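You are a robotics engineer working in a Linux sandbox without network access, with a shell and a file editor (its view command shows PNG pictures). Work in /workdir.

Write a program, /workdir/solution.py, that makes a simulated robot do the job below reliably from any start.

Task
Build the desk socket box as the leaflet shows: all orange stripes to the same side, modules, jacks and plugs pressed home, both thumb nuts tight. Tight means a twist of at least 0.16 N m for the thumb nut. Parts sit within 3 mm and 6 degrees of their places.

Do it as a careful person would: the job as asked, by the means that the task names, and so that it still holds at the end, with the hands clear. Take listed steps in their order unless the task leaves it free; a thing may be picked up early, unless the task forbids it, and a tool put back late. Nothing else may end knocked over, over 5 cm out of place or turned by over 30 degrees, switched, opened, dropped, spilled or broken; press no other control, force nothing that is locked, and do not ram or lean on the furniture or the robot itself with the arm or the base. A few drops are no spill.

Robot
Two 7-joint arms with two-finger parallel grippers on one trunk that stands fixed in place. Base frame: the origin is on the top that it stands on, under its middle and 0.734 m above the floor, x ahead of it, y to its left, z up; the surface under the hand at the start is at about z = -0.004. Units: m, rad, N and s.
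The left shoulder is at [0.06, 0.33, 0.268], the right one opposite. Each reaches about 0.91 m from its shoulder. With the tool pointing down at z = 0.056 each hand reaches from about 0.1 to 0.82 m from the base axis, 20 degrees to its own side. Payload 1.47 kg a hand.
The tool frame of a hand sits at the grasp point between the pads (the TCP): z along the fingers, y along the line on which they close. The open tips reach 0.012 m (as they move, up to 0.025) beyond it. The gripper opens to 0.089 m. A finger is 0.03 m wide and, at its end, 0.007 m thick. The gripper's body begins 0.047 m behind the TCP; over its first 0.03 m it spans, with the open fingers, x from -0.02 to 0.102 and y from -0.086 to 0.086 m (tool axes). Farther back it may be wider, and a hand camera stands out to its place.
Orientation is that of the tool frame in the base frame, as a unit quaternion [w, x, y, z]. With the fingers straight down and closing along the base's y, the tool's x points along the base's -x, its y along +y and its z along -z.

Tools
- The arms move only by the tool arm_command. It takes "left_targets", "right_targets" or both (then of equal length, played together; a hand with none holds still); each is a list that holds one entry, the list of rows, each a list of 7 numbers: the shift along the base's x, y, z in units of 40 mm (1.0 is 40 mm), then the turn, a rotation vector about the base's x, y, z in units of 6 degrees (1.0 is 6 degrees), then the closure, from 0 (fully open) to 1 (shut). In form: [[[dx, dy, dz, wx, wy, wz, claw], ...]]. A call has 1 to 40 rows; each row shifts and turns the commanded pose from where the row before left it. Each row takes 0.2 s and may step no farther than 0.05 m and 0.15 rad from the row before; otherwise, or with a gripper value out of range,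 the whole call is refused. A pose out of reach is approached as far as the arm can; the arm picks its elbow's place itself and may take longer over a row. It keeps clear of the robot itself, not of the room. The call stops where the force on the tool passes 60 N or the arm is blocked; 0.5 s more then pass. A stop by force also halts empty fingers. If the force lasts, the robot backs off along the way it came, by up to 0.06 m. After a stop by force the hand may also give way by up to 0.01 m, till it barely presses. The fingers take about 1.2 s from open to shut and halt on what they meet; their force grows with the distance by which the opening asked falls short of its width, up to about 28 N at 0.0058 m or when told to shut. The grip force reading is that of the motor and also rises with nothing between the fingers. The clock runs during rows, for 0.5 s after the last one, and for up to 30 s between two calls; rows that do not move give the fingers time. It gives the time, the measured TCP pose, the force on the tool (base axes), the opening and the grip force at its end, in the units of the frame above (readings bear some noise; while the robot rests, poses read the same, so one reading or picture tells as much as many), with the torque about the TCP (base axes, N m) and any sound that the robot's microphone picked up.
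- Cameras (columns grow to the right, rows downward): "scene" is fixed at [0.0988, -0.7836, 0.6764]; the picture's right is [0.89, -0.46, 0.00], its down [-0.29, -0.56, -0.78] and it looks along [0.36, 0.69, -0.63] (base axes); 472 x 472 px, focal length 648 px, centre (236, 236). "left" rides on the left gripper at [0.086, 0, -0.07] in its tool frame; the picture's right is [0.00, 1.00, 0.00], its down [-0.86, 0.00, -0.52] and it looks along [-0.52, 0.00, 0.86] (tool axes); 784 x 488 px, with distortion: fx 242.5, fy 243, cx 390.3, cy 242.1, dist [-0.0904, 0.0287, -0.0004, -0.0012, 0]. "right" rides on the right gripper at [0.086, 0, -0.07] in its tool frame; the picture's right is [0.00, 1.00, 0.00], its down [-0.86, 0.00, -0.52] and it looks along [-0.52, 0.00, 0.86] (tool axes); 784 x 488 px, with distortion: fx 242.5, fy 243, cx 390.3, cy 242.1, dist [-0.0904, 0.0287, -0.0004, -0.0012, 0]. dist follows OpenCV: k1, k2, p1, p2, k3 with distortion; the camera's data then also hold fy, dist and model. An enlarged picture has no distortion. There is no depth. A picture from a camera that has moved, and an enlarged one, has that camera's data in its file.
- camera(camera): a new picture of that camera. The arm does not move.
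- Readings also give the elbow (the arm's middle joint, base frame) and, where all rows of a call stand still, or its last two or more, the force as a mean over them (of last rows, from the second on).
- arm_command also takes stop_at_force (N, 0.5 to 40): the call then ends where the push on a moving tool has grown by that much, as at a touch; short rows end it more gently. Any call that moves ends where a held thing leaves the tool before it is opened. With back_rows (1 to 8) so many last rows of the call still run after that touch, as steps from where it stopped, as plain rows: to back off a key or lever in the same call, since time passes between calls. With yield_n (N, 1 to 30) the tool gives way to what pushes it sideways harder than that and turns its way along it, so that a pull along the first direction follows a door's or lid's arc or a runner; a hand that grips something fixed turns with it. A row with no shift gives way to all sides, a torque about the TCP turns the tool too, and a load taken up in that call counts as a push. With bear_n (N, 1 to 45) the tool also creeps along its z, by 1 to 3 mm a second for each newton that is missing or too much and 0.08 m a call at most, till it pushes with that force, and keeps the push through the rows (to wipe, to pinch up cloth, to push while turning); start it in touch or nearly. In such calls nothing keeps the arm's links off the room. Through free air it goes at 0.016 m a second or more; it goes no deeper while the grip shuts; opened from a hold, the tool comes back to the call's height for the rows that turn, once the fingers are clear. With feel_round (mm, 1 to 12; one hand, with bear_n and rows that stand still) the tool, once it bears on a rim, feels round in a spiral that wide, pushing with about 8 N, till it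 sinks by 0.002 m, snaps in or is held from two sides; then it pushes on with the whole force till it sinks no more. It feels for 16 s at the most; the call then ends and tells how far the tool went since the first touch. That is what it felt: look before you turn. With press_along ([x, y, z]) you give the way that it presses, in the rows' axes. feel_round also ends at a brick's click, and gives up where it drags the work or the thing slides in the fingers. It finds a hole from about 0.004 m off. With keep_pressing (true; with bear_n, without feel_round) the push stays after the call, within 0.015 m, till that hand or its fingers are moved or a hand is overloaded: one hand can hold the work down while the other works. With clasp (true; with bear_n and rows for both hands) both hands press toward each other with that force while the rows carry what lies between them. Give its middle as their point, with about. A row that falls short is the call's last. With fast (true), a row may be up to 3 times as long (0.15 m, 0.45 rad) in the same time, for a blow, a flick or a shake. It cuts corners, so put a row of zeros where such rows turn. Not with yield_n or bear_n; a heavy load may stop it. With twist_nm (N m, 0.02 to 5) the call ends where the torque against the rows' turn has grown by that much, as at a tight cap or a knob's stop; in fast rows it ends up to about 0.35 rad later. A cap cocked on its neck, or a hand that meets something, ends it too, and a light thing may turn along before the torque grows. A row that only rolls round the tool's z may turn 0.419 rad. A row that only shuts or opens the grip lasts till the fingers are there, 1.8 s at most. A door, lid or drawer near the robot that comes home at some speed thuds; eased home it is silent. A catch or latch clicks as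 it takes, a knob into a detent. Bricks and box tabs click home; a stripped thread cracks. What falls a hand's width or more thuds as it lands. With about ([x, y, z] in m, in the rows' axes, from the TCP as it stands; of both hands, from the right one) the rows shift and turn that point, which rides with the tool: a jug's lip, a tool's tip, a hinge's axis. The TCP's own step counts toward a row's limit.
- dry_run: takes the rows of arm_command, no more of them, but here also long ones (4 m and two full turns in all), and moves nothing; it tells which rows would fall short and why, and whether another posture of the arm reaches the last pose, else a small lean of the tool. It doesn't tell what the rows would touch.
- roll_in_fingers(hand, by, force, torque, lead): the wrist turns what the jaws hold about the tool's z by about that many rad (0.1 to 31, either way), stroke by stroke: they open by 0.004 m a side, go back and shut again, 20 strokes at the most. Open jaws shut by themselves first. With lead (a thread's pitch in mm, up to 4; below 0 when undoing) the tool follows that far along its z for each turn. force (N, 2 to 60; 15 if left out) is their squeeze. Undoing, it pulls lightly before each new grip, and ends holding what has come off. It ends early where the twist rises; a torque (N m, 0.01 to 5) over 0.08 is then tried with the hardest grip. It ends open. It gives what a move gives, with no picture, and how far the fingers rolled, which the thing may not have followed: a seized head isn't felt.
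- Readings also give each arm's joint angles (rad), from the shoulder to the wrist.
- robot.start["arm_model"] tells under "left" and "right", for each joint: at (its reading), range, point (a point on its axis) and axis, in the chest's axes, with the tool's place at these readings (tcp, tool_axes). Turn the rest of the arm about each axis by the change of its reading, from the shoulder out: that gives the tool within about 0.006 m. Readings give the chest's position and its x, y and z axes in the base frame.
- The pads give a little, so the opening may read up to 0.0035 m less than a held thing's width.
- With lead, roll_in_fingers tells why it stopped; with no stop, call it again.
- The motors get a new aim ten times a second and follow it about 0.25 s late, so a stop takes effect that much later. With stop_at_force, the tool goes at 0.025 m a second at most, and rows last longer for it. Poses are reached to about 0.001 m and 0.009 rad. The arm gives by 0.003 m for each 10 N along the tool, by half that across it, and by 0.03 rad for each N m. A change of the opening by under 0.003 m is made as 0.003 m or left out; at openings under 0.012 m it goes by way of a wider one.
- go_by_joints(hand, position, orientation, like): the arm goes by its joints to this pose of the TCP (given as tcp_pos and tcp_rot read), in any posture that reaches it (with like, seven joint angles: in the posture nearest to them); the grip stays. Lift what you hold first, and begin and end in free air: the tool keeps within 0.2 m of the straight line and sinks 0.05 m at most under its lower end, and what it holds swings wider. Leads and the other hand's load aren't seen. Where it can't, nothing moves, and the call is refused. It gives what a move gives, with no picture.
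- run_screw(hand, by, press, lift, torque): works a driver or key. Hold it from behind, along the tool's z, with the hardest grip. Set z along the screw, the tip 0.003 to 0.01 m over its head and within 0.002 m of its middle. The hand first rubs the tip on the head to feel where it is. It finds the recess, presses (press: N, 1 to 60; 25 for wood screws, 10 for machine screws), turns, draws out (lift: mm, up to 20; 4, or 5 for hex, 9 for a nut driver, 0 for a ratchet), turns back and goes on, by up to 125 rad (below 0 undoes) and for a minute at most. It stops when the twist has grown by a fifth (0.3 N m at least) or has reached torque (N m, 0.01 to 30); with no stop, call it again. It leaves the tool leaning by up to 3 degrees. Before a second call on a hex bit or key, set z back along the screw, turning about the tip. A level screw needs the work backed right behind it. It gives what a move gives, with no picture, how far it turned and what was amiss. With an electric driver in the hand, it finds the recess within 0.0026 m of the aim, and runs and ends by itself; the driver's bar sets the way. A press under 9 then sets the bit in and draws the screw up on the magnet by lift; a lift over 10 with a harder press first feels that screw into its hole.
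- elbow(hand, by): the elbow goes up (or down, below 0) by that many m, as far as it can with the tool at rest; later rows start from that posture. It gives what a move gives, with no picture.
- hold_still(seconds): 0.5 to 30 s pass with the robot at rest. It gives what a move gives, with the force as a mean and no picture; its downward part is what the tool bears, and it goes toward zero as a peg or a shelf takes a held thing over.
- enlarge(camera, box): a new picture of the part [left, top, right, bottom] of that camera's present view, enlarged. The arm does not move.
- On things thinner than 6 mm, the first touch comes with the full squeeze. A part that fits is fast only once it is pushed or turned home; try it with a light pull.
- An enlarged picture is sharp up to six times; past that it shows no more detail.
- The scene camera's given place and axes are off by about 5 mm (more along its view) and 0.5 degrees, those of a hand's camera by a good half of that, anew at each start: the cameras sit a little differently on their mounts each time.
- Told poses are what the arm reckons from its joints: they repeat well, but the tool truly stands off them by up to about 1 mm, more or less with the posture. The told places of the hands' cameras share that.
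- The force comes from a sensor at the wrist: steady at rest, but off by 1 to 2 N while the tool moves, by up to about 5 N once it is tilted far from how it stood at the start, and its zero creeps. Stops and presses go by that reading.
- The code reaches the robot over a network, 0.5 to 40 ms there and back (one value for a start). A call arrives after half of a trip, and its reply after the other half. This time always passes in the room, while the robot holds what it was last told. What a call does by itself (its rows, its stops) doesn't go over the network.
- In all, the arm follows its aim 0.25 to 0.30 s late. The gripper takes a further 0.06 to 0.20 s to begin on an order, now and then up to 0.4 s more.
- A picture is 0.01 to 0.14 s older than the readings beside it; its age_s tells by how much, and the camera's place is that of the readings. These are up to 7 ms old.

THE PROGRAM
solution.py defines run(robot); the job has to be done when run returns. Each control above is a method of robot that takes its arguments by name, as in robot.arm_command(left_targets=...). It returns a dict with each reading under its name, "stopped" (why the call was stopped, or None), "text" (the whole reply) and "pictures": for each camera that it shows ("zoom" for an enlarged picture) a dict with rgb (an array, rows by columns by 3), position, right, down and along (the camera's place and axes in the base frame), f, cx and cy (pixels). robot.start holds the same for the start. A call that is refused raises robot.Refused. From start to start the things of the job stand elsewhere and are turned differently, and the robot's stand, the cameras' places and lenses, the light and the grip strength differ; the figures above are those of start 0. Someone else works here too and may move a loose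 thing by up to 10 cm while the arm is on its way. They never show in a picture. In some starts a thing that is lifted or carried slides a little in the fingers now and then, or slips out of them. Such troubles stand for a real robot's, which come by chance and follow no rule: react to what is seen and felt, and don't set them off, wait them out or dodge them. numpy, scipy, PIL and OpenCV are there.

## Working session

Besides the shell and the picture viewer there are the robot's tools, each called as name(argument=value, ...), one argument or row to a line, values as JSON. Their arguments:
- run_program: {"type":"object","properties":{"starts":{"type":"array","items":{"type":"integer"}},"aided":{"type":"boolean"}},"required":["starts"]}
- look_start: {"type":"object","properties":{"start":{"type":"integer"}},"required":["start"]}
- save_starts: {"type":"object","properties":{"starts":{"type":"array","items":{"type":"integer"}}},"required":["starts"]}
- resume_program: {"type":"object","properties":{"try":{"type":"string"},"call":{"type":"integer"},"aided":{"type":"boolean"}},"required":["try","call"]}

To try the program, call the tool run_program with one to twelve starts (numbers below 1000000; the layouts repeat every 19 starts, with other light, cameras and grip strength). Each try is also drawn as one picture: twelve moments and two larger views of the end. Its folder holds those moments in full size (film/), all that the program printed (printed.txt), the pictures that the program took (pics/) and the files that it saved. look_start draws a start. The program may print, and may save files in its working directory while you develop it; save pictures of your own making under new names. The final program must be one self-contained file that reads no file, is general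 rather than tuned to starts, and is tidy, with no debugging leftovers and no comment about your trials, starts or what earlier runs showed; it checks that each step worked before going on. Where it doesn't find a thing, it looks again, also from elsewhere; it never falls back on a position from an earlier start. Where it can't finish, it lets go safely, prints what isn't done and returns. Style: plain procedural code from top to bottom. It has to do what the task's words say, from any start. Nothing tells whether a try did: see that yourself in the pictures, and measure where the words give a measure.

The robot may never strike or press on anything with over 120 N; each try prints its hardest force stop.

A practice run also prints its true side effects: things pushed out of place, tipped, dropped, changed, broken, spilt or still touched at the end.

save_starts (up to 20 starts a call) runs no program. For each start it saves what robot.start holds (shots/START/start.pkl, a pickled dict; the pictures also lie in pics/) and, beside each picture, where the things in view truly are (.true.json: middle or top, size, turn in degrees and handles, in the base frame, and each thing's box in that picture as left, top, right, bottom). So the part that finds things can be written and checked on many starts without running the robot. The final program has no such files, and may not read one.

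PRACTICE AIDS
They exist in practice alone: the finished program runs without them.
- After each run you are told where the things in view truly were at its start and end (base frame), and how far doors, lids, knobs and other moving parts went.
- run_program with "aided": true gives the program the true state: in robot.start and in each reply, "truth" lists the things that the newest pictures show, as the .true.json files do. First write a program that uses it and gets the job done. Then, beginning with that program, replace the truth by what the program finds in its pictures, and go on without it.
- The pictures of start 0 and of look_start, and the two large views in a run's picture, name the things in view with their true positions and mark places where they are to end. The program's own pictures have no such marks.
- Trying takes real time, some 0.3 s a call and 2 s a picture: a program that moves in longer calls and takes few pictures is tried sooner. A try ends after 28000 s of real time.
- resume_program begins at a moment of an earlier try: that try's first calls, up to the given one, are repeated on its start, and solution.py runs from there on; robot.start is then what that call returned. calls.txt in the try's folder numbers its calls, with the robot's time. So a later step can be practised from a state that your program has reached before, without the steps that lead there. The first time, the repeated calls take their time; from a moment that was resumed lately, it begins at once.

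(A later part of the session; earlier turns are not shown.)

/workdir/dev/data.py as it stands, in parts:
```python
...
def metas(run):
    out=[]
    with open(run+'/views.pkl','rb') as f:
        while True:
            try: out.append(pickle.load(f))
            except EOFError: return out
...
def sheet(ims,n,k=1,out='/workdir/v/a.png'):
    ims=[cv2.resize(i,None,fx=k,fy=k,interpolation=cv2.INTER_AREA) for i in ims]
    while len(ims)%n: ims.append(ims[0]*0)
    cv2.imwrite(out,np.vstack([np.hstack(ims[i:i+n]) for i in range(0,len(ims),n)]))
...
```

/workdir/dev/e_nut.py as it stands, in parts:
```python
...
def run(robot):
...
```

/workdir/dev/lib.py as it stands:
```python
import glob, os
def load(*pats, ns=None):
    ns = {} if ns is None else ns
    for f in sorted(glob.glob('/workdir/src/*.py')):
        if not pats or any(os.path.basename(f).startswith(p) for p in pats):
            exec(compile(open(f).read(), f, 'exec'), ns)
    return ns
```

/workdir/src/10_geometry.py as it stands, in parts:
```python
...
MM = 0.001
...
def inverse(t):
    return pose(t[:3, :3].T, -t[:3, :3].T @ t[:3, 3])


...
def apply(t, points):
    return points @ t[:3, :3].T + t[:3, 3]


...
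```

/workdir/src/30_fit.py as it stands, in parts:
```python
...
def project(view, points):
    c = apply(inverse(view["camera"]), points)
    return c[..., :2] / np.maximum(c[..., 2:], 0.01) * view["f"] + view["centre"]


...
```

```bash
cd /workdir && cat src/70* src/80*
```

```text
# ---------------------------------------------------------------- choosing grasps

SPARE = 0.012  # how much wider than a part the fingers come down on it
RELAY = 2.0  # the cost of putting a part down to take it anew


def grasps_across(part, closing, box):
    """Poses of the tool that close along an axis on a box of a part, each with its width, its flaws and its direction."""
    width, face = np.abs(closing) @ (box[1] - box[0]), box * (1 - np.abs(closing))
    cover, area = grid(*face, np.ptp(face, axis=0).max() / 16) - face.mean(0), np.prod(box[1] - box[0]) / width
    first = X if closing[2] else -Z
    for angle in np.arange(0, 360, 5) * DEG:
        axes = turn(closing * angle) @ np.column_stack([np.cross(closing, first), closing, first])
        points = cover @ axes
        shifts, depths = (v.ravel() for v in np.meshgrid(np.arange(-10, 11, 5) * MM, points[:, 2].min() + np.r_[4:13:1.5, 14:30:3] * MM))
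        held = (np.abs(points[:, 0] - shifts[:, None]) < 0.014) & (np.abs(points[:, 2] - depths[:, None] + 0.019) < 0.018)
        share = held / np.maximum(held.sum(1, keepdims=True), 1)
        middles = share @ points
        leverage = np.sqrt(np.maximum(share @ (points ** 2).sum(1) - (middles ** 2).sum(1), 1e-12))
        aside = np.linalg.norm((middles @ axes.T + face.mean(0) - part.shape["middle"])[:, :2], axis=1)
        flaws = (3 * MM / leverage) ** 2 + 20e-6 / (held.mean(1) * area + 1e-9) + (aside / 0.012) ** 2 + (shifts / 0.025) ** 2 + (depths / 0.06) ** 2
        places = np.column_stack([shifts, 0 * shifts, depths - tip_of(width)]) @ axes.T + face.mean(0) + np.abs(closing) * box.mean(0)
        yield [(pose(axes, place), width, flaw) for place, flaw in zip(places, flaws) if flaw < 3]


def grasps_of(part):
    """Many poses of the tool on a part; those of a group differ only by a shift."""
    if part.kind.grasps is None:
        box = part.shape["boxes"][part.kind.grip]
        ways_to_close = [(X, box), (Y, box)]
        if part.name == "thumb nut":
            ways_to_close = [(Y, np.array([(-3.2, -12.1, 6), (3.2, 12.1, 14)]) * MM)]
        if part.name in JACKS:
            ways_to_close.append((Z, np.array([part.shape["boxes"][0, 0], (*part.shape["boxes"][0, 1, :2], box[1, 2])])))
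        groups = [group for closing, box in ways_to_close for sign in (-1, 1) for group in grasps_across(part, sign * closing, box)]
        found = [(*grasp, i) for i, group in enumerate(groups) for grasp in group]
        part.kind.grasps = Record(**dict(zip(("poses", "widths", "flaws", "groups"), map(np.array, zip(*found)))))
    return part.kind.grasps


def some_of(grasps, chosen):
    return Record(**{key: values[chosen] for key, values in vars(grasps).items()})


def alike(part, t):
    """The poses in which a part looks the same as in t."""
    return np.array([t @ pose(turn(Z * 2 * np.pi * i / part.kind.turns)) for i in range(part.kind.turns)])


def heights(tools, widths):
    """How high the lowest point of the shut hand is at each pose."""
    lowest = np.zeros(len(tools))
    for width in np.unique(widths):
        middles, radii = hand_balls(width)
        same = widths == width
        lowest[same] = (tools[same, 2, :3] @ middles.T - radii - 2 * MM * (radii > 0.01)).min(1) + tools[same, 2, 3]
    return lowest - 2.2 * MM * np.abs(2 * tools[:, 2, 0] * tools[:, 2, 2])


def hold_costs(cell, part, poses, grasps, spare=SPARE, ease=8 * MM):
    """What it costs each arm to hold a part at each of some poses by each grasp; without end where it can't."""
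    costs = np.full((len(poses), 2, len(grasps.poses)), np.inf)
    upward = np.einsum("ni,gij->ngj", poses[:, 2, :3], grasps.poses[:, :3, :3])
    n, g = np.nonzero((upward[..., 2] < -0.05) & (np.abs(upward[..., 1]) < 0.3))
    above = heights(poses[n] @ grasps.poses[g], grasps.widths[g]) > cell.desk + 2 * MM
    n, g = n[above], g[above]
    tools, gap = poses[n] @ grasps.poses[g], np.zeros(len(n))
    boxes = [box for box in obstacles(cell, part) if box[1][1, 2] != cell.desk]
    tall = [box for box in boxes if apply(box[0], box[1][1])[2] > 0.09]
    for width in np.unique(grasps.widths[g]):
        same = grasps.widths[g] == width
        checks = ((0, width, boxes), (0, width + spare, boxes), (0.04, width + spare, tall), (0.085, width + spare, tall))
        gap[same] = np.min([hand_gaps(shifted(tools[same], Z * rise), opening, some, ease) for rise, opening, some in checks], 0)
    n, g, tools, gap = (v[gap > 0] for v in (n, g, tools, gap))
    if len(n):
        _, first, group = np.unique(n * 10 ** 6 + grasps.groups[g], return_index=True, return_inverse=True)
        for side, arm in enumerate(cell.arms):
            q, slack = joints_for(arm, tools[first])
            lifted, slack_lifted = joints_for(arm, shifted(tools[first], Z * 0.085), q)
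            other = parked_solids(other_of(cell, arm))
            apart = np.min([arm_gaps(arm, q, boxes + other), arm_gaps(arm, lifted, tall + other), hand_gaps(tools[first], WIDEST, other)], 0)
            room = np.minimum(gap * 8 * MM / ease, apart[group] - 5 * MM)
            costs[n, side, g] = strain(np.minimum(slack, slack_lifted)[group], room) + np.arccos(np.clip(-tools[:, 2, 2], -1, 1)) ** 2
    return costs


def free_spots(cell, part, count):
    """Poses by chance in which a part could rest in the open, well within the desk."""
    places = grid((0.13, -0.47, 0), (0.52, 0.37, 0), 0.015) + Z * (cell.desk + 0.01)
    size = np.linalg.norm(part.shape["hi"] - part.shape["lo"]) / 2
    room = room_at(places, solids(cell, part) + obstacles(cell)[-2:], size + 0.06) - size
    chance = np.clip(room - 0.012, 1e-6, None) ** 3
    rests = part.shape["rests"]
    likely = np.array([1 + 6 * (t[2, 2] > 0.99) + 6 * (abs(t[2, :3] @ part.kind.lies) > 0.9) for t in rests])
    picks = zip(cell.dice.choice(places, count, p=chance / chance.sum()), cell.dice.choice(len(rests), count, p=likely / likely.sum()))
    spots = []
    for place, i in picks:
        t = pose(turn(Z * cell.dice.uniform(0, 2 * np.pi))) @ rests[i]
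        spots.append(shifted(t, (place - apply(t, part.shape["middle"])) * (1, 1, 0) + Z * cell.desk))
    return np.array(spots)


def seat_costs(cell, part, seats, grasps):
    """The costs of bringing a part to each of the seats; an upright hand, or else one with its camera on top, sees them best."""
    camera_side = grasps.poses[:, 2, 0]
    slant = np.where(camera_side > 0, 2.5, 12) * camera_side ** 2 + 1.5 * np.abs(camera_side)
    if part.name == "thumb nut":  # it is turned about the tool's own axis
        slant = np.where(np.abs(camera_side) + np.abs(grasps.poses[:, 0, 3]) < 1e-4, 0, np.inf)
    return hold_costs(cell, part, shifted(seats, Z * part.kind.proud), grasps, 6 * MM, 3 * MM) + slant + grasps.flaws


def plan_move(cell, part, seats):
    """The next move of a part on its best way to one of the seats: there at once, or first to a spot on the desk."""
    grasps, starts = grasps_of(part), alike(part, part.pose)
    here, there = hold_costs(cell, part, starts, grasps) + grasps.flaws, seat_costs(cell, part, seats, grasps)
    goals, onward = seats, there
    if (here.min(0) + there.min(0)).min() > RELAY + there.min() + 1.0:
        fits = [heights(t @ grasps.poses, grasps.widths) > 2.5 * MM for t in part.shape["rests"]]
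        order = np.argsort(grasps.flaws + np.minimum(here.min((0, 1)), 9) + np.minimum(there.min((0, 1)), 9))
        marks = np.column_stack([grasps.groups, *fits, np.isfinite(here).any((0, 1)), np.isfinite(there).any((0, 1))])
        few = order[np.unique(marks[order], axis=0, return_index=True)[1]]
        grasps, here, there = some_of(grasps, few), here[..., few], there[..., few]
        spots = free_spots(cell, part, 150)
        costs, onward = hold_costs(cell, part, spots, grasps), there
        for _ in range(3):
            from_spots = (costs + grasps.flaws + onward.min(0)).min((1, 2))
            onward = np.vstack([there, costs + RELAY + from_spots[:, None, None]])
        goals = np.vstack([seats, spots])
    total = here.min(0) + onward.min(0)
    side, g = np.unravel_index(np.argmin(total), total.shape)
    log("plan", part.name, total[side, g], "direct", (here.min(0) + there.min(0)).min(), "here", here.min(), "there", there.min())  # dev
    if np.isinf(total[side, g]):
        raise Setback("found no way to carry the %s" % part.name)
    goal = np.argmin(onward[:, side, g])
    return Record(arm=cell.arms[side], start=starts[np.argmin(here[:, side, g])], grasp=grasps.poses[g], width=grasps.widths[g],
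                  goal=goals[goal], final=goal < len(seats))
# ---------------------------------------------------------------- picking up and putting down

def bottom_of(shape, t):
    return apply(t, hull_points(shape))[:, 2].min()


def top_of(shape, t):
    return apply(t, hull_points(shape))[:, 2].max()


def around(shape, t, margin):
    return apply(t, corners(shape["lo"] - margin, shape["hi"] + margin))


def descend(cell, arm, target, force, slowly=6 * MM):
    """Moves the tool over the target and down to it, the last bit slowly; tells whether a touch ended that early."""
    over = shifted(target, Z * max(arm.tool[2, 3] - target[2, 3] - 2 * MM, 0))
    near = shifted(target, Z * min(slowly, over[2, 3] - target[2, 3]))
    rows = rows_through(arm.tool, [over, near], arm.opening, 5 * MM) + rows_through(near, [target], arm.opening, 1.5 * MM)
    return bool(command(cell, arm, rows, stop_at_force=force)["stopped"])


def rise(cell, arm, height):
    return glide(cell, arm, shifted(arm.tool, Z * min(height, 6 * MM)), shifted(arm.tool, Z * height), stride=0.015)


def nearest_alike(part, t, wanted):
    """Pose t, or one in which the part looks the same, nearest to the wanted pose."""
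    if part.name == "thumb nut":
        return t @ pose(turn(Z * (t[:3, 2] @ turn_between(t, wanted))))
    return min(alike(part, t), key=lambda other: off_by(other, wanted))


def inspect(cell, arm, part):
    """Looks closely at a part on the desk and at its surroundings; it has to be there, and be what it seemed."""
    middle = centre_of(part)
    take_in(cell, view_of(cell, arm, middle + corners((-0.07, -0.07, 0), (0.07, 0.07, 0))))
    if part.pose is None or np.linalg.norm(centre_of(part) - middle) > 0.02:
        raise Setback("the %s isn't where it was" % part.name)
    view = view_of(cell, arm, around(part.shape, part.pose, 8 * MM))
    judge_paints(cell, view, part)
    names = [name for name in MODULES if MODULES[name] == MODULES.get(part.name)] or [part.name]
    rating, name, t = best_turned(view, names, part.pose, (3 * MM, 3 * MM, 1 * MM, 0, 0, 5 * DEG))
    log("inspect", part.name, "->", name, rating, (t[:3, 3] - part.pose[:3, 3]) / MM, turn_between(part.pose, t) / DEG)  # dev
    if name != part.name or rating < SURE:
        lose(part)
        raise Setback("the %s isn't what it seemed" % part.name)
    part.pose, part.rating = t, rating


def look_at_load(cell, arm):
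    """Finds how the held part sits in the fingers."""
    part = arm.held
    view = view_of(cell, arm, around(part.shape, arm.tool @ arm.in_hand, 6 * MM))
    view["camera"] = arm.camera
    set_screens(view, [(np.eye(4), box) for box in hand_screens(arm.width)])
    sigma = (1.5 * MM, 0.3 * MM, 1.5 * MM, 1 * DEG, 4 * DEG, 0.5 * DEG)
    t, share = fit_pose(view, part.shape, arm.in_hand, (4 * MM, 0.7 * MM, 4 * MM, 1 * DEG, 6 * DEG, 1 * DEG), sigma)
    log("load", part.name, share, (apply(t, part.shape["middle"]) - apply(arm.in_hand, part.shape["middle"])) / MM, turn_between(arm.in_hand, t) / DEG)  # dev
    if share < 0.4:
        raise Setback("can't see how the %s sits in the fingers" % part.name)
    arm.in_hand = nearest_alike(part, t, arm.in_hand)


def pick(cell, part, move):
    """Takes a part from the desk by the planned grasp."""
    arm, tool = move.arm, move.start @ move.grasp
    lowest = heights(tool[None], np.array([move.width]))[0]
    reach(cell, arm, shifted(tool, Z * (max(top_of(part.shape, part.pose) + 0.012, cell.desk + 0.048) - lowest)), move.width + SPARE)
    inspect(cell, arm, part)
    start = nearest_alike(part, part.pose, move.start)
    tool = start @ move.grasp
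    if off_by(start, move.start) > 0.025 or hand_gaps(tool[None], move.width + SPARE, obstacles(cell, part))[0] < -1 * MM:
        raise Setback("the %s needs another grasp" % part.name)
    if descend(cell, arm, tool, 6):
        raise Setback("the fingers met something beside the %s" % part.name)
    set_opening(cell, arm, 0)
    log("gripped", part.name, arm.width / MM, "of", move.width / MM, "off", (arm.tool[:3, 3] - tool[:3, 3]) / MM, turn_between(tool, arm.tool) / DEG, arm.force, DEV["reply"][arm.hand + "_grip_force"])  # dev
    if not -4.5 * MM < arm.width - move.width < 1.5 * MM:
        lose(part)
        raise Setback("the fingers missed the %s" % part.name)
    arm.held, arm.in_hand, arm.grip_width = part, inverse(arm.tool) @ start, arm.width
    arm.in_hand = nudged(arm.in_hand, np.r_[0, -apply(arm.in_hand, move.grasp[:3, 3])[1], 0, np.cross(arm.in_hand[:3, :3] @ move.grasp[:3, 1], Y)], np.zeros(3))
    lose(part)
    if rise(cell, arm, 0.05)["stopped"]:
        raise Setback("the %s didn't come up" % part.name)
    look_at_load(cell, arm)


def let_go(cell, arm, spare):
    """Opens the fingers by a little and draws them up off the part, which stays as it is."""
    part = arm.held
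    part.pose, part.rating, arm.held = arm.tool @ arm.in_hand, SURE, None
    set_opening(cell, arm, min(arm.width + 1.5 * MM + spare, WIDEST))
    rise(cell, arm, max(top_of(part.shape, part.pose) + 0.012 - heights(arm.tool[None], np.array([arm.width]))[0], 0.012))


def put_down(cell, arm, spot):
    """Sets the held part down on the desk in this pose."""
    part = arm.held
    reach(cell, arm, shifted(spot, Z * 0.05) @ inverse(arm.in_hand))
    look_at_load(cell, arm)
    take_in(cell, view_of(cell, arm, apply(spot, part.shape["middle"]) + corners((-0.06, -0.06, 0), (0.06, 0.06, 0))))
    tool, boxes = spot @ inverse(arm.in_hand), solids(cell)
    if min(hand_gaps(tool[None], arm.width + SPARE, boxes)[0], load_gaps(tool[None], part.shape, arm.in_hand, boxes)[0]) < -1 * MM:
        raise Setback("there is no room to put the %s down" % part.name)
    touched = descend(cell, arm, shifted(tool, -Z * 3 * MM), 3, 7 * MM)
    log("put down", part.name, touched, (arm.tool[2, 3] - tool[2, 3]) / MM, arm.force)  # dev
    let_go(cell, arm, SPARE)
    part.pose = shifted(part.pose, Z * (cell.desk - bottom_of(part.shape, part.pose)))


# ---------------------------------------------------------------- seating and pressing

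def look_at_seat(cell, arm, seat, *ignore):
    """Fixes the housing's pose from a close picture of what is round a seat."""
    housing, middle = cell.housing, seat[:3, 3] * (1, 1, 0) + Z * 0.05
    at_end = abs(middle[0]) > 0.15
    view = view_of(cell, arm, apply(housing.pose, middle + corners((-0.04, -0.036, -0.05 * at_end), (0.04, 0.036, 0))))
    screen_off(cell, view, housing, *seated_parts(cell), *ignore)
    shape, guess = dict(assembly(cell), middle=middle, spacing=2.5 * MM), shifted(housing.pose, Z * (cell.desk - housing.pose[2, 3]))
    t, share = fit_pose(view, shape, guess, (5 * MM, 5 * MM, 0.7 * MM, 0, 0, 1.5 * DEG), (4 * MM, 4 * MM, 0.4 * MM, 0, 0, 1 * DEG))
    log("seat seen", share, (apply(t, middle) - apply(guess, middle)) / MM, turn_between(housing.pose, t)[2] / DEG)  # dev
    if share < 0.4:
        raise Setback("the housing isn't where it was")
    move_housing(cell, t)
    return view


def over_seat(cell, arm, seat, height, outward=0.0):
    """The pose of the tool that holds its part this high over the seat."""
    return cell.housing.pose @ seat @ pose(place=(outward, 0, height)) @ inverse(arm.in_hand)


def height_over(cell, arm, seat):
    return (arm.tool @ arm.in_hand)[2, 3] - (cell.housing.pose @ seat)[2, 3]


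def line_up(cell, arm, seat):
    """Brings the held part just over where it enters, checking both by sight."""
    entry = arm.held.kind.entry
    reach(cell, arm, over_seat(cell, arm, seat, entry + 0.014))
    for _ in range(3):
        look_at_load(cell, arm)
        look_at_seat(cell, arm, seat)
        if off_by(arm.tool, over_seat(cell, arm, seat, entry + 0.014)) < 3.5 * MM:
            break
        travel(cell, arm, over_seat(cell, arm, seat, entry + 0.014))
    glide(cell, arm, *[over_seat(cell, arm, seat, entry + height) for height in (9 * MM, 3.5 * MM)], stride=2 * MM, stop_at_force=8)


def insert(cell, arm, seat):
    """Lowers the held part into its seat till it may be let go; where it meets a rim, feels round for the hole."""
    kind, is_cap = arm.held.kind, arm.held.name == "end cap"
    stages = [(kind.entry + 1.5 * MM, 0), (kind.entry - 4 * MM, 0), (kind.proud, 0)]
    if is_cap:  # a cap keeps outward on its stud to pass the housing's edge
        stages[2:] = [(kind.entry - 6 * MM, 1 * MM), (kind.entry - 12 * MM, 1 * MM), (kind.entry - 20 * MM, 0), (-2 * MM, 0)]
    enough = 1.5 * MM if is_cap else kind.entry - 5 * MM
    log("lined up", (inverse(cell.housing.pose @ seat) @ arm.tool @ arm.in_hand)[:3, 3] / MM, turn_between(cell.housing.pose @ seat, arm.tool @ arm.in_hand) / DEG)  # dev
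    glide(cell, arm, *[over_seat(cell, arm, seat, *stage) for stage in stages], stride=1.6 * MM, stop_at_force=12)
    log("inserted", (inverse(cell.housing.pose @ seat) @ arm.tool @ arm.in_hand)[:3, 3] / MM, arm.force)  # dev
    for _ in range(2):
        if height_over(cell, arm, seat) < enough:
            return
        stay(cell, arm, 3, bear_n=10, feel_round=3, press_along=[0, 0, -1])
        log("felt", (inverse(cell.housing.pose @ seat) @ arm.tool @ arm.in_hand)[:3, 3] / MM, arm.force)  # dev
    if height_over(cell, arm, seat) > enough:
        raise Setback("the %s didn't go in" % arm.held.name)


def press_poses(part):
    """Poses of the tool whose finger tips stand on a part's top; on the switch they stand either side of the rocker."""
    top = part.shape["boxes"][part.kind.grip, 1, 2] if part.name in MODULES else part.shape["hi"][2]
    width = 0.028 if part.name == "switch module" else 0.0
    quarters = (1, 3) if part.name == "switch module" else range(4)
    found = [(pose(turn(Z * i * np.pi / 2) @ DOWN, Z * (top + tip_of(width))) @ pose(place=X * shift), width, abs(shift) * 50)
             for i in quarters for shift in (0, -6 * MM, 6 * MM)]
    poses, widths, flaws = map(np.array, zip(*found))
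    return Record(poses=poses, widths=widths, flaws=flaws, groups=np.arange(len(poses)))


def press(cell, arm, part, seat):
    """Presses a part home with the finger tips, harder and harder till it snaps in; gives how proud of its seat it then is."""
    presses, home = press_poses(part), cell.housing.pose @ seat
    costs = hold_costs(cell, part, home[None], presses, 0, 2 * MM)[0] + presses.flaws
    costs += [[3.0 * (other is not arm) + 0.3 * np.linalg.norm(turn_between(arm.tool, home @ t)) for t in presses.poses] for other in cell.arms]
    side, best = np.unravel_index(np.argmin(costs), costs.shape)
    if np.isinf(costs[side, best]):
        raise Setback("found no way to press the %s" % part.name)
    arm, tool = cell.arms[side], home @ presses.poses[best]
    proud = max(part.pose[2, 3] - home[2, 3], 0)
    reach(cell, arm, shifted(tool, Z * (proud + 0.012)), presses.widths[best])
    unloaded, pushed = arm.force, np.zeros(3)
    touched = descend(cell, arm, shifted(tool, -Z * 2 * MM), 4, proud + 5 * MM)
    log("press touch", touched, (arm.tool[:3, 3] - tool[:3, 3]) / MM, arm.force - unloaded)  # dev
    for _ in range(12):
        force = arm.force - unloaded
        if force[2] > 44 or "snap" in cell.heard:
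            break
        step = force * (0.5 * MM, 0.5 * MM, 0) - Z * 4.5 * MM
        pushed = (pushed + step) * (not nudge(cell, arm, step, 1.3 * MM)["stopped"])
        log("pressed", (arm.tool[:3, 3] - tool[:3, 3]) / MM, arm.force - unloaded, arm.width / MM, pushed / MM)  # dev
    nudge(cell, arm, Z * 0.02 - pushed, 6 * MM)
    log("eased", (arm.tool[:3, 3] - tool[:3, 3]) / MM, arm.force - unloaded, arm.width / MM)  # dev
```

```bash
cd /workdir && cat src/85* dev/e_try.py dev/e_nut.py dev/devlog.py dev/build.py dev/data.py dev/ed.py dev/L dev/S dev/p1.py dev/fake.py
```

```text
# ---------------------------------------------------------------- the thumb nuts

NUT_GRIP = 4.5 * MM  # how far down a nut the finger tips take it
NUT_OPENING = 0.031
TWIST = 0.22  # N m, with a reserve over the 0.16 asked for
LEAD = 1 * MM
START_TURN = 45 * DEG


def turning_pose(cell, seat, yaw, shift, height):
    """The tool on a nut at this height over its seat, shifted along the fingers' width."""
    level_of_tool = seat[:3, 3] + Z * (max(height, 0.5 * MM) + SHAPES["thumb nut"]["hi"][2] - NUT_GRIP + tip_of(0.024))
    return cell.housing.pose @ pose(turn(Z * yaw) @ DOWN, level_of_tool) @ pose(place=X * shift)


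def longest_stroke(cell, nut, seat):
    """The arm, the shift and the yaws of the longest clockwise stroke in which the hand keeps off everything."""
    yaws, found = -np.arange(0, 360, 5) * DEG, []
    for shift in (0, -9 * MM, 9 * MM):
        tools = np.array([turning_pose(cell, seat, yaw, shift, 0) for yaw in yaws])
        grasps = Record(poses=tools, widths=np.full(len(yaws), 0.024), groups=np.arange(len(yaws)))
        for arm, costs in zip(cell.arms, hold_costs(cell, nut, pose()[None], grasps, NUT_OPENING - 0.024, 1 * MM)[0]):
            for first, yaw in enumerate(yaws):
                free = np.roll(costs, -first)[:49]
                steps = (np.logical_and.accumulate(free < 3).sum() - 1) // 6 * 6
                found += [(steps - free[:steps + 1].mean() - 200 * abs(shift), arm, shift, yaw + yaws[:steps + 1])] * bool(steps > 0)
    if not found:
        raise Setback("there is no room to turn the nut")
    return max(found, key=lambda stroke: stroke[0])[1:]


def nut_height(cell, arm, nut, seat):
    """Sees how high the nut stands on its stud."""
    view = look_at_seat(cell, arm, seat, nut)
    screen_off(cell, view, nut, cell.housing, *[part for part in cell.parts if part.name == "end cap"])
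    home = cell.housing.pose @ seat
    guesses = [home @ pose(turn(Z * yaw * DEG), Z * height * MM) for yaw in (0, 10, 20) for height in (1, 5)]
    t, share = max((fit_pose(view, nut.shape, guess, (1 * MM, 1 * MM, 3 * MM, 0, 0, 6 * DEG), (0.2 * MM, 0.2 * MM, 0.01, 0, 0, 0.3)) for guess in guesses), key=lambda fit: fit[1])
    log("nut seen", share, (inverse(home) @ t)[:3, 3] / MM, turn_between(home, t)[2] / DEG % 30)  # dev
    if share < 0.45:
        lose(nut)
        raise Setback("the nut isn't on its stud")
    nut.pose = t
    return t[2, 3] - home[2, 3]


def start_nut(cell, arm, seat):
    """Sets the held nut on its stud and turns it under a light push till a pull shows that its thread has caught."""
    glide(cell, arm, *[over_seat(cell, arm, seat, height) for height in (10 * MM, 2 * MM)], stride=1.3 * MM, stop_at_force=5)
    log("nut touch", (inverse(cell.housing.pose @ seat) @ arm.tool @ arm.in_hand)[:3, 3] / MM)  # dev
    unloaded, axis = arm.force, (arm.tool @ arm.in_hand)[:3, 3]
    glide(cell, arm, *[nudged(arm.tool, np.r_[0, 0, -3 * MM, 0, 0, -angle], axis) for angle in np.linspace(0, START_TURN, 8)], stride=1.6 * MM)
    nudge(cell, arm, Z * 6 * MM, 1.6 * MM)
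    pull = unloaded[2] - arm.force[2]
    log("nut pull", pull, (inverse(cell.housing.pose @ seat) @ arm.tool @ arm.in_hand)[:3, 3] / MM)  # dev
    if pull < 2:
        raise Setback("the nut's thread didn't catch")
    nudge(cell, arm, -Z * 3 * MM, 1.6 * MM)


def tighten(cell, nut, seat):
    """Screws a started nut down stroke by stroke, till it has twice stood up to the full twist."""
    arm, shift, yaws = longest_stroke(cell, nut, seat)
    log("strokes", arm.hand, shift, yaws[[0, -1]] / DEG)  # dev
    reach(cell, arm, turning_pose(cell, seat, yaws[0], shift, 0.02), NUT_OPENING)
    height, stands, unseen = 0.0, 0, np.inf
    for _ in range(int(10 * 2 * np.pi / np.ptp(yaws))):
        if unseen > 6 or stands:
            height, unseen = nut_height(cell, arm, nut, seat), 0.0
        if stands == 2:
            break
        poses = [turning_pose(cell, seat, yaw, shift, height - LEAD * (yaws[0] - yaw) / (2 * np.pi)) for yaw in np.arange(yaws[0], yaws[-1] - DEG, -7.5 * DEG)]
        if off_by(arm.tool, poses[0]) > 1.5 * MM:
            glide(cell, arm, poses[0], stride=4 * MM, stop_at_force=6)
        set_opening(cell, arm, 0)
        stopped = glide(cell, arm, *poses[1:], twist_nm=TWIST)["stopped"]
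        done = int(np.argmin([off_by(arm.tool, t) for t in poses]))
        log("stroke", done * 7.5, bool(stopped), height / MM, arm.force, arm.moment[2], arm.width / MM, DEV["reply"][arm.hand + "_grip_force"], (arm.tool[:3, 3] - poses[done][:3, 3]) / MM)  # dev
        stands = (stands * (done < 5) + 1) * bool(stopped)
        height, unseen = height - LEAD * done / 48, unseen + done * 7.5 * DEG
        set_opening(cell, arm, NUT_OPENING)
        back = [turning_pose(cell, seat, yaw, shift, height) for yaw in np.linspace(yaws[0] - done * 7.5 * DEG, yaws[0], done // 3 + 2)[1:]]
        command(cell, arm, rows_through(arm.tool, back, arm.opening, 0.045, 0.44), fast=True)
    log("tightened", stands, height / MM)  # dev
    return arm, shift, yaws
def begin(robot):
    cell = resumed(robot)
    if cell:
        note(cell, cell.robot.hold_still(seconds=0.5))
        return cell
    cell = new_cell(Counted(robot)); log(robot.start)
    for arm in cell.arms: park(cell, arm)
    for arm in cell.arms: calibrate(cell, arm)
    search(cell, [cell.housing], 12)
    measure_housing(cell)
    search(cell, cell.things, 12)
    log("FOUND", [(t.name, round(float(t.rating), 2)) for t in cell.things])
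    save_state(cell, "survey")
    return cell


def fetch(cell, part, seat):
    for _ in range(6):
        try:
            search(cell, [part], 6)
            seats = alike(part, seat)
            move = plan_move(cell, part, cell.housing.pose @ seats)
            pick(cell, part, move)
        except Setback as e:
            log("SETBACK", e)
            if any(a.held for a in cell.arms): raise
            continue
        if move.final: return move.arm, inverse(cell.housing.pose) @ move.goal
        put_down(cell, move.arm, move.goal)
    raise Setback("gave up")
def run(robot):
    try:
        cell = begin(robot)
        for name, seat in [s for step in STEPS for s in step]:
            if any(p.seated and np.allclose(p.seat[:3, 3], seat[:3, 3], atol=1e-3) for p in cell.parts): continue
            part = [p for p in cell.parts if p.name == name and not p.seated][0]
            log("=====", name)
            arm, seat = fetch(cell, part, seat)
            seat = pose(nearest_turn(seat[:3, :3]), seat[:3, 3])
            line_up(cell, arm, seat)
            cell.seat = seat
            save_state(cell, "over " + name)
            if name == "thumb nut": break
            cell.heard = ""
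            insert(cell, arm, seat)
            let_go(cell, arm, 6 * MM)
            if name != "end cap": press(cell, arm, part, seat)
            part.seated, part.seat = True, seat; move_housing(cell, cell.housing.pose)
            save_state(cell, "done " + name)
    except Exception: log(traceback.format_exc())
    print("cpu %.0f" % time.process_time())


def scene_zoom(cell, point, name, half=30):
    st = pickle.load(open("/workdir/shots/1/start.pkl", "rb"))["pictures"]["scene"]
    c = apply(inverse(camera_pose(st)), point); u, v = c[:2] / c[2] * st["f"] + 236
    p = cell.robot.enlarge(camera="scene", box=[int(u - half), int(v - half), int(u + half), int(v + half)])["pictures"]["zoom"]
    cv2.imwrite(name + ".jpg", np.asarray(p["rgb"])[..., ::-1])
def run(robot):
    try:
        cell = begin(robot)
        arm = [a for a in cell.arms if a.held][0]; part, seat = arm.held, cell.seat
        line_up(cell, arm, seat)
        start_nut(cell, arm, seat)
        let_go(cell, arm, 6 * MM)
        arm, shift, yaws = tighten(cell, part, seat)
        save_state(cell, "tight")
        for tw in (0.26, 0.3, 0.35, 0.4, 0.5):
            poses = [turning_pose(cell, seat, yaw, shift, 0) for yaw in yaws[0] - np.arange(7) * 7.5 * DEG]
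            set_opening(cell, arm, 0); glide(cell, arm, *poses[1:], twist_nm=tw); log("extra", tw, turn_between(poses[0], arm.tool)[2] / DEG, arm.force, arm.moment[2], arm.width)
            set_opening(cell, arm, NUT_OPENING); glide(cell, arm, poses[0]); nut_height(cell, arm, part, seat)
        rise(cell, arm, 0.03)
    except Exception: log(traceback.format_exc())


import os, pickle, time, traceback
np.set_printoptions(suppress=True, precision=3, linewidth=200)
DEV = dict(n=0, t=0.0, views=[], truth={}, out=None)
def log(*a):
    if DEV["out"] is None: DEV["out"] = open("log.txt", "a", buffering=1)
    if len(a) == 1 and isinstance(a[0], dict):
        r = a[0]; DEV["t"] = r["time"]; DEV["reply"] = r; DEV["n"] += 1
        for t in r.get("truth") or []: DEV["truth"][(t["name"], tuple(t["centre"]))] = t
        skip = ("stops so far", "time", "left_", "right_", "chest", "left joints", "right joints", "truth", "arm_model")
        extra = [l for l in r["text"].split("\n") if l.strip() and not l.startswith(skip)]
        if extra and DEV["n"] > 1: print("%6.1f   >>" % DEV["t"], " | ".join(extra)[:500], file=DEV["out"])
        return
    print("%6.1f" % DEV["t"], *[round(float(v), 4) if isinstance(v, (float, np.floating)) else v for v in a], file=DEV["out"])
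def keep(cell, arm, picture, view):
    n = len(DEV["views"]); view["n"] = n
    DEV["views"].append(n)
    meta = dict(hand=arm.hand, t=DEV["t"], width=arm.width, q=arm.q, tool=view["tool"], camera=view["camera"], told=arm.told_camera, desk=cell.desk,
                picture={k: v for k, v in picture.items() if k != "rgb"}, things=[(t.name, t.pose) for t in cell.things])
    os.makedirs("z", exist_ok=True); cv2.imwrite("z/%03d.jpg" % (n + 1), np.asarray(picture["rgb"])[..., ::-1], [cv2.IMWRITE_JPEG_QUALITY, 96, cv2.IMWRITE_JPEG_SAMPLING_FACTOR, cv2.IMWRITE_JPEG_SAMPLING_FACTOR_444])
    with open("views.pkl", "ab") as f: pickle.dump(meta, f)
    log("  picture", n + 1, arm.hand)
class Counted:
    """Counts the calls, so that a saved state names the call to resume from."""
    def __init__(s, robot): s.robot = robot; s.start = robot.start; s.Refused = robot.Refused
    def __getattr__(s, name):
        def call(**k):
            r = getattr(s.robot, name)(**k)
            DEV["calls"] = DEV.get("calls", 0) + 1
            return r
        return call
def plain(v, cell):
    if isinstance(v, Record): return ("thing", cell.things.index(v))
    return v
def save_state(cell, tag):
    note(cell, cell.robot.hold_still(seconds=0.5))
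    d = dict(desk=cell.desk, things=[{k: plain(v, cell) for k, v in vars(t).items() if k not in ("shape", "kind")} for t in cell.things],
             arms=[{k: plain(v, cell) for k, v in vars(a).items()} for a in cell.arms], calls=DEV.get("calls", 0), t=DEV["t"], dice=cell.dice,
             extra={k: v for k, v in vars(cell).items() if k not in ("robot", "arms", "things", "parts", "housing", "leaflet", "stand", "dice", "desk")})
    for a in d["arms"]: a["lens"] = dict(a["lens"], rgb=np.zeros(np.shape(a["lens"]["rgb"])[:2] + (0,)))
    os.makedirs("state", exist_ok=True); pickle.dump(d, open("state/%04d.pkl" % d["calls"], "wb")); log("STATE", tag, "call", d["calls"])
def load_state(robot, path):
    d = pickle.load(open(path, "rb")); st = pickle.load(open("/workdir/shots/0/start.pkl", "rb"))
    cell = new_cell(Record(start=st, Refused=robot.Refused)); cell.robot = Counted(robot); cell.desk = d["desk"]; cell.dice = d["dice"]; vars(cell).update(d["extra"])
    for o, v in zip(cell.things + cell.arms, d["things"] + d["arms"]):
        vars(o).update({k: cell.things[x[1]] if isinstance(x, tuple) and x[:1] == ("thing",) else x for k, x in v.items() if k not in ("margin",)})
    DEV["calls"] = d["calls"]; DEV["t"] = d["t"]
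    return cell
def resumed(robot):
    """The saved state that belongs to the moment that this run is resumed from, or None."""
    import glob
    st = robot.start
    if "time" not in st: return load_state(robot, "/workdir/" + open("/workdir/dev/resume.txt").read().strip())
    if st["time"] < 0.1: return None
    for f in sorted(glob.glob("/workdir/runs/*/state/*.pkl"), reverse=True):
        d = pickle.load(open(f, "rb"))
        if abs(d["t"] - st["time"]) < 1.0 and all(np.abs(a["q"] - st[a["hand"] + "_joint angles"]).max() < 0.04 for a in d["arms"]):
            log("RESUMED", f, d["t"], st["time"]); cell = load_state(robot, f); note(cell, st); return cell
    raise RuntimeError("no state for %s" % st["time"])
"""build.py [experiment.py] -> dev build with logging; build.py final -> tidy solution.py"""
import glob, sys
final = sys.argv[1:] == ["final"]
parts = [open(f).read().rstrip("\n") for f in sorted(glob.glob("/workdir/src/*.py"))]
if final:
    parts = ["\n".join(l for l in p.split("\n") if not l.endswith("# dev")) for p in parts]
else:
    parts.insert(1, open("/workdir/dev/devlog.py").read())
    parts += [open(f).read() for f in sys.argv[1:]]
open("/workdir/solution.py", "w").write("\n\n\n".join(parts) + "\n")
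import sys; sys.path.insert(0,'/workdir/dev')
import lib, pickle, time, glob, os; lib.load(ns=globals())
np.set_printoptions(suppress=True,precision=3,linewidth=200)
def log(*a): pass
def metas(run):
    out=[]
    with open(run+'/views.pkl','rb') as f:
        while True:
            try: out.append(pickle.load(f))
            except EOFError: return out
def get_view(run,n,M=None):
    m=(M or metas(run))[n-1]; v=make_view(dict(m['picture'],rgb=cv2.imread('%s/z/%03d.jpg'%(run,n))[...,::-1]),m['camera'])
    v.update(tool=m['tool'],meta=m); set_screens(v,[(m['tool'],b) for b in hand_screens(m['width'])]); return v
def image(v,gain=None):
    im=v['levels'][0][...,::-1]; return np.clip(im*(gain or 125/np.median(im)),0,255).astype(np.uint8).copy()
def draw(view,shape,t,im=None,col=(0,255,0),r=3):
    if im is None: im=image(view)
    for p in edge_samples(view,shape,t,t[:3,3],shape['spacing']/2)['pixels']: cv2.circle(im,tuple(np.rint(p*4).astype(int)),r,col,-1,cv2.LINE_AA,2)
    return im
def sheet(ims,n,k=1,out='/workdir/v/a.png'):
    ims=[cv2.resize(i,None,fx=k,fy=k,interpolation=cv2.INTER_AREA) for i in ims]
    while len(ims)%n: ims.append(ims[0]*0)
    cv2.imwrite(out,np.vstack([np.hstack(ims[i:i+n]) for i in range(0,len(ims),n)]))
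def offline_cell(start):
    st=pickle.load(open(f'/workdir/shots/{start%19}/start.pkl','rb')); c=new_cell(Record(start=st))
    for a in c.arms: a.q=np.array([-1.08,-0.474,0,2.284,0,1.332,0]); a.tool=tools_at(a,a.q[None])[0]
    return c
def attach(c,v):
    m=v['meta']; a=[a for a in c.arms if a.hand==m['hand']][0]
    for o in c.arms: o.q=np.array([-1.08,-0.474,0,2.284,0,1.332,0]); o.tool=tools_at(o,o.q[None])[0]
    a.q=m['q']; a.tool=m['tool']; a.width=m['width']; v.update(arm=a,width=m['width']); return v
def state(path):
    """offline cell from a saved state"""
    d=pickle.load(open(path,'rb')); c=offline_cell(0); c.desk=d['desk']; c.dice=d['dice']; vars(c).update(d['extra'])
    for o,v in zip(c.things+c.arms,d['things']+d['arms']):
        vars(o).update({k:c.things[x[1]] if isinstance(x,tuple) and x[:1]==('thing',) else x for k,x in v.items() if k not in ('margin',)})
    return c
def sub(f,a,b,n=1):
    f=f if '/' in f else [x for x in __import__('glob').glob('/workdir/src/%s*.py'%f)][0]
    s=open(f).read(); assert s.count(a)>=1,(f,a); open(f,'w').write(s.replace(a,b) if n==0 else s.replace(a,b,n))
def redef(f,name,text):
    """replace top-level function `name` by text"""
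    import re
    f=f if '/' in f else [x for x in __import__('glob').glob('/workdir/src/%s*.py'%f)][0]
    s=open(f).read(); m=re.search(r'^def %s\(.*?(?=^\S|\Z)'%name,s,re.S|re.M); assert m,(f,name)
    open(f,'w').write(s[:m.start()]+(text.strip('\n')+'\n\n\n' if text.strip() else '')+s[m.end():])
#!/bin/bash
# L run [n] [width]: tail of the log without the noise
sed -e 's/stops so far: [0-9]*, the hardest at [0-9]* N//; s/; the commanded pose.*//; s/: the force on the tool changed by as much as was asked/ TOUCH/; s/ ([a-z]* hand)//; s/  */ /g' /workdir/runs/$1*/log.txt | grep -v -e blob -e ' check' -e ' long' -e picture -e ' travel ' -e '>> *$' | cut -c1-${3:-160} | tail -${2:-40}
#!/usr/bin/env python3
"""S run: the saved states with the call numbers to resume from"""
import sys, glob
for r in sorted(glob.glob('/workdir/runs/%s*' % sys.argv[1])):
    calls = {l.split()[1]: l.split()[0] for l in open(r + '/calls.txt') if 'hold_still' in l}
    print(r.split('/')[-1], '; '.join('%s %s' % (' '.join(l.split()[2:-2]), calls.get(l.split()[0])) for l in open(r + '/log.txt') if ' STATE ' in l and (len(sys.argv) < 3 or sys.argv[2] in l)))
exec(open('/workdir/dev/data.py').read())
L=[]
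def log(*a): L.append(a)
def lean(t): return np.sign(t[2,0])*np.degrees(np.arccos(np.clip(-t[2,2],-1,1)))
def state_cell(s):
    d=pickle.load(open(sorted(glob.glob(f'/workdir/runs/*_start{s}/state/*.pkl'))[0],'rb')); c=offline_cell(s); c.desk=d['desk']
    for t,u in zip(c.things,d['things']): t.pose=u['pose']
    return c
if __name__=='__main__':
  for s in map(int,sys.argv[1:]):
    c=state_cell(s); t0=time.time(); out=[]
    for step in STEPS:
        for name,seat in step:
            P=[p for p in c.parts if p.name==name and not p.seated and p.pose is not None]
            if not P: continue
            p=P[0]; txt=name.split()[0][:4]+':'
            for i in range(4):
                try: m=plan_move(c,p,alike(p,c.housing.pose@seat))
                except Setback: txt+='FAIL(%.1f,%.1f)'%(L[-1][6],L[-1][8]); break
                txt+='%s%d/%d'%(m.arm.hand[0].upper(),round(lean(m.start@m.grasp)),round(lean(m.goal@m.grasp)))+('(%.1f)'%L[-1][2] if i==0 else '')
                p.pose=m.goal
                if m.final: break
            p.seated=True; p.seat=seat; p.pose=c.housing.pose@seat; out.append(txt)
    print(s,'%.0fs'%(time.time()-t0),' '.join(out))
"""Kinematic stand-in for the robot: catches coding slips before a real try."""
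import sys, pickle, os, numpy as np
ns={}; exec(compile(open('/workdir/solution.py').read(),'solution.py','exec'),ns); globals().update({k:v for k,v in ns.items() if k[0]!='_'})
class Fake:
    class Refused(Exception): pass
    def __init__(s,n):
        s.start=pickle.load(open(f'/workdir/shots/{n}/start.pkl','rb')); s.c=Record(arms=[new_arm(s.start,h) for h in('left','right')]); note(s.c,s.start); s.t=0
        s.K={a.hand:inverse(a.tool)@camera_pose(s.start['pictures'][a.hand]) for a in s.c.arms}
    def reply(s):
        r=dict(stopped=None,text='',time=s.t)
        for a in s.c.arms:
            h=a.hand; r.update({h+'_tcp_pos':a.tool[:3,3],h+'_tcp_rot':np.roll(Rotation.from_matrix(a.tool[:3,:3]).as_quat(),1),h+'_force':[0,0,0],h+'_moment':[0,0,0],h+'_gripper_width':a.width,h+'_joint angles':a.q})
        return r
    def arm_command(s,**k):
        for a in s.c.arms:
            for r in k.get(a.hand+'_targets',[[]])[0]:
                r=np.array(r); assert np.linalg.norm(r[:3])*.04<=.05 and np.linalg.norm(r[3:6])*6*DEG<=.15
                a.tool=pose(turn(r[3:6]*6*DEG)@a.tool[:3,:3],a.tool[:3,3]+r[:3]*.04); a.width=WIDEST*(1-r[6]); s.t+=.2
            a.q=joints_for(a,a.tool[None],a.q)[0][0]
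        return s.reply()
    def go_by_joints(s,hand,position,orientation,like):
        a=[a for a in s.c.arms if a.hand==hand][0]; a.tool=pose(Rotation.from_quat(np.roll(orientation,-1)).as_matrix(),position); s.t+=.8+1.1*np.abs(a.q-like).max(); a.q=np.array(like); return s.reply()
    def hold_still(s,seconds): return s.reply()
    def enlarge(s,camera,box):
        a=[a for a in s.c.arms if a.hand==camera][0]; c=a.tool@s.K[camera]; k=784/(box[2]-box[0])
        return dict(pictures=dict(zoom=dict(rgb=np.full((488,784,3),100,np.uint8),position=c[:3,3],right=c[:3,0],down=c[:3,1],along=c[:3,2],f=242*k,cx=(390-box[0])*k,cy=(242-box[1])*k)))
os.makedirs('/tmp/fake',exist_ok=True); os.chdir('/tmp/fake'); os.system('rm -f log.txt views.pkl')
for n in sys.argv[1:]: log('START',n); run(Fake(int(n)))
```

```bash
cd /workdir && ls runs; ls runs/025_start1 runs/025_start1/film; ls v | head -50; dev/S 025; dev/S 020; df -h . | tail -1; ls start0/pics
```

```text
002_start1
003_start0
004_start12
005_start2
006_start2
007_start2
008_start2
009_start2
009_start3
009_start4
009_start5
010_start14
010_start8
010_start9
011_start0
011_start3
012_start0
012_start10
012_start11
012_start14
012_start3
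012_start5
013_start1
013_start13
013_start15
013_start16
013_start17
013_start18
013_start2
013_start4
013_start6
013_start7
014_start18
015_start1
016_start1
017_start1
018_start1
019_start1
020_start1
021_start1
022_start1
023_start1
024_start1
025_start1
runs/025_start1:
calls.txt
film
film.png
log.txt
pics
printed.txt
solution.py
state
views.pkl
z

runs/025_start1/film:
00_900s.png
01_900s.png
02_953s.png
03_953s.png
04_953s.png
05_1005s.png
06_1005s.png
07_1060s.png
08_1060s.png
09_1060s.png
10_1066s.png
11_1066s.png
a.png
ov0.png
ov1.png
s1.png
s13.png
s15.png
s16.png
s17.png
s18.png
s2.png
s4.png
s6.png
s7.png
025_start1 tight 664
020_start1 over end cap 509; done end cap 514; over end cap 554; done end cap 558; over thumb nut 574
/dev/vda        252G  1.7G   80G   3% /
000_left.json
000_left.png
000_right.json
000_right.png
000_scene.json
000_scene.png
```

View /workdir/start0/pics/000_scene.png

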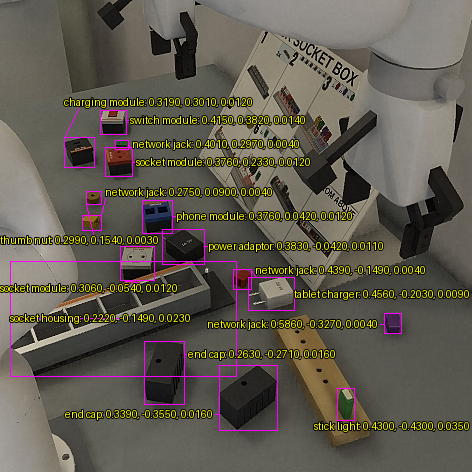

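```bash
cd /workdir && ls runs/012_start0/z runs/002_start1 runs/003_start0 runs/003_start0/* | head -80
```

```text
runs/003_start0/calls.txt
runs/003_start0/film.png
runs/003_start0/printed.txt
runs/003_start0/solution.py

runs/002_start1:
pics

runs/003_start0:
calls.txt
film.png
printed.txt
solution.py

runs/012_start0/z:
001.jpg
002.jpg
003.jpg
004.jpg
005.jpg
006.jpg
007.jpg
008.jpg
009.jpg
010.jpg
011.jpg
012.jpg
013.jpg
014.jpg
015.jpg
```

View /workdir/runs/012_start0/z/008.jpg

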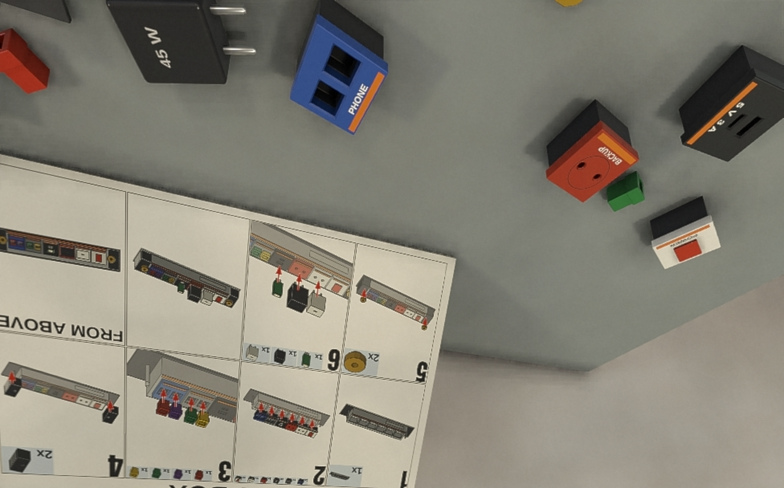

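```bash
cd /workdir && cat > dev/lf.py <<'E'
exec(open('/workdir/dev/data.py').read())
def leaf(run, box=(-212,212,0,297), k=1.3):
    M=metas(run); L=[dict(m['things']).get('leaflet') for m in M if 'things' in m]; L=[l for l in L if l is not None]
    if not L: return None
    t=L[-1]; xs=np.arange(box[0],box[1],1/k); zs=np.arange(box[3],box[2],-1/k)
    P=apply(t,np.stack([xs[None]+0*zs[:,None],0*xs[None]+0*zs[:,None],0*xs[None]+zs[:,None]],-1)*MM)
    out=np.zeros(P.shape,np.uint8); best=np.zeros(P.shape[:2])
    for n in range(1,len(M)+1):
        m=M[n-1]; v=dict(camera=m['camera'],f=m['picture']['f'],centre=np.array([m['picture']['cx'],m['picture']['cy']])-.5)
        px=project(v,P); c=apply(inverse(v['camera']),P)
        ok=(px>0).all(-1)&(px<(783,487)).all(-1)&(c[...,2]>0.02)
        if ok.mean()<0.01: continue
        du=np.gradient(px,axis=1); dv=np.gradient(px,axis=0); res=np.abs(du[...,0]*dv[...,1]-du[...,1]*dv[...,0])*ok
        im=cv2.remap(cv2.imread('%s/z/%03d.jpg'%(run,n)),px.astype(np.float32),None,cv2.INTER_LINEAR)
        out[res>best]=im[res>best]; best=np.maximum(best,res)
    out=np.clip(out*220./max(1,np.percentile(out,90)),0,255).astype(np.uint8)
    cv2.putText(out,run.split('start')[1],(3,18),0,0.6,(255,0,255),2); return out
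if __name__=='__main__':
    ims=[leaf(r) for r in sorted(glob.glob('/workdir/runs/013_*'))]
    sheet([i for i in ims if i is not None],3)
E
python3 dev/lf.py
```

```text
(no output)
```

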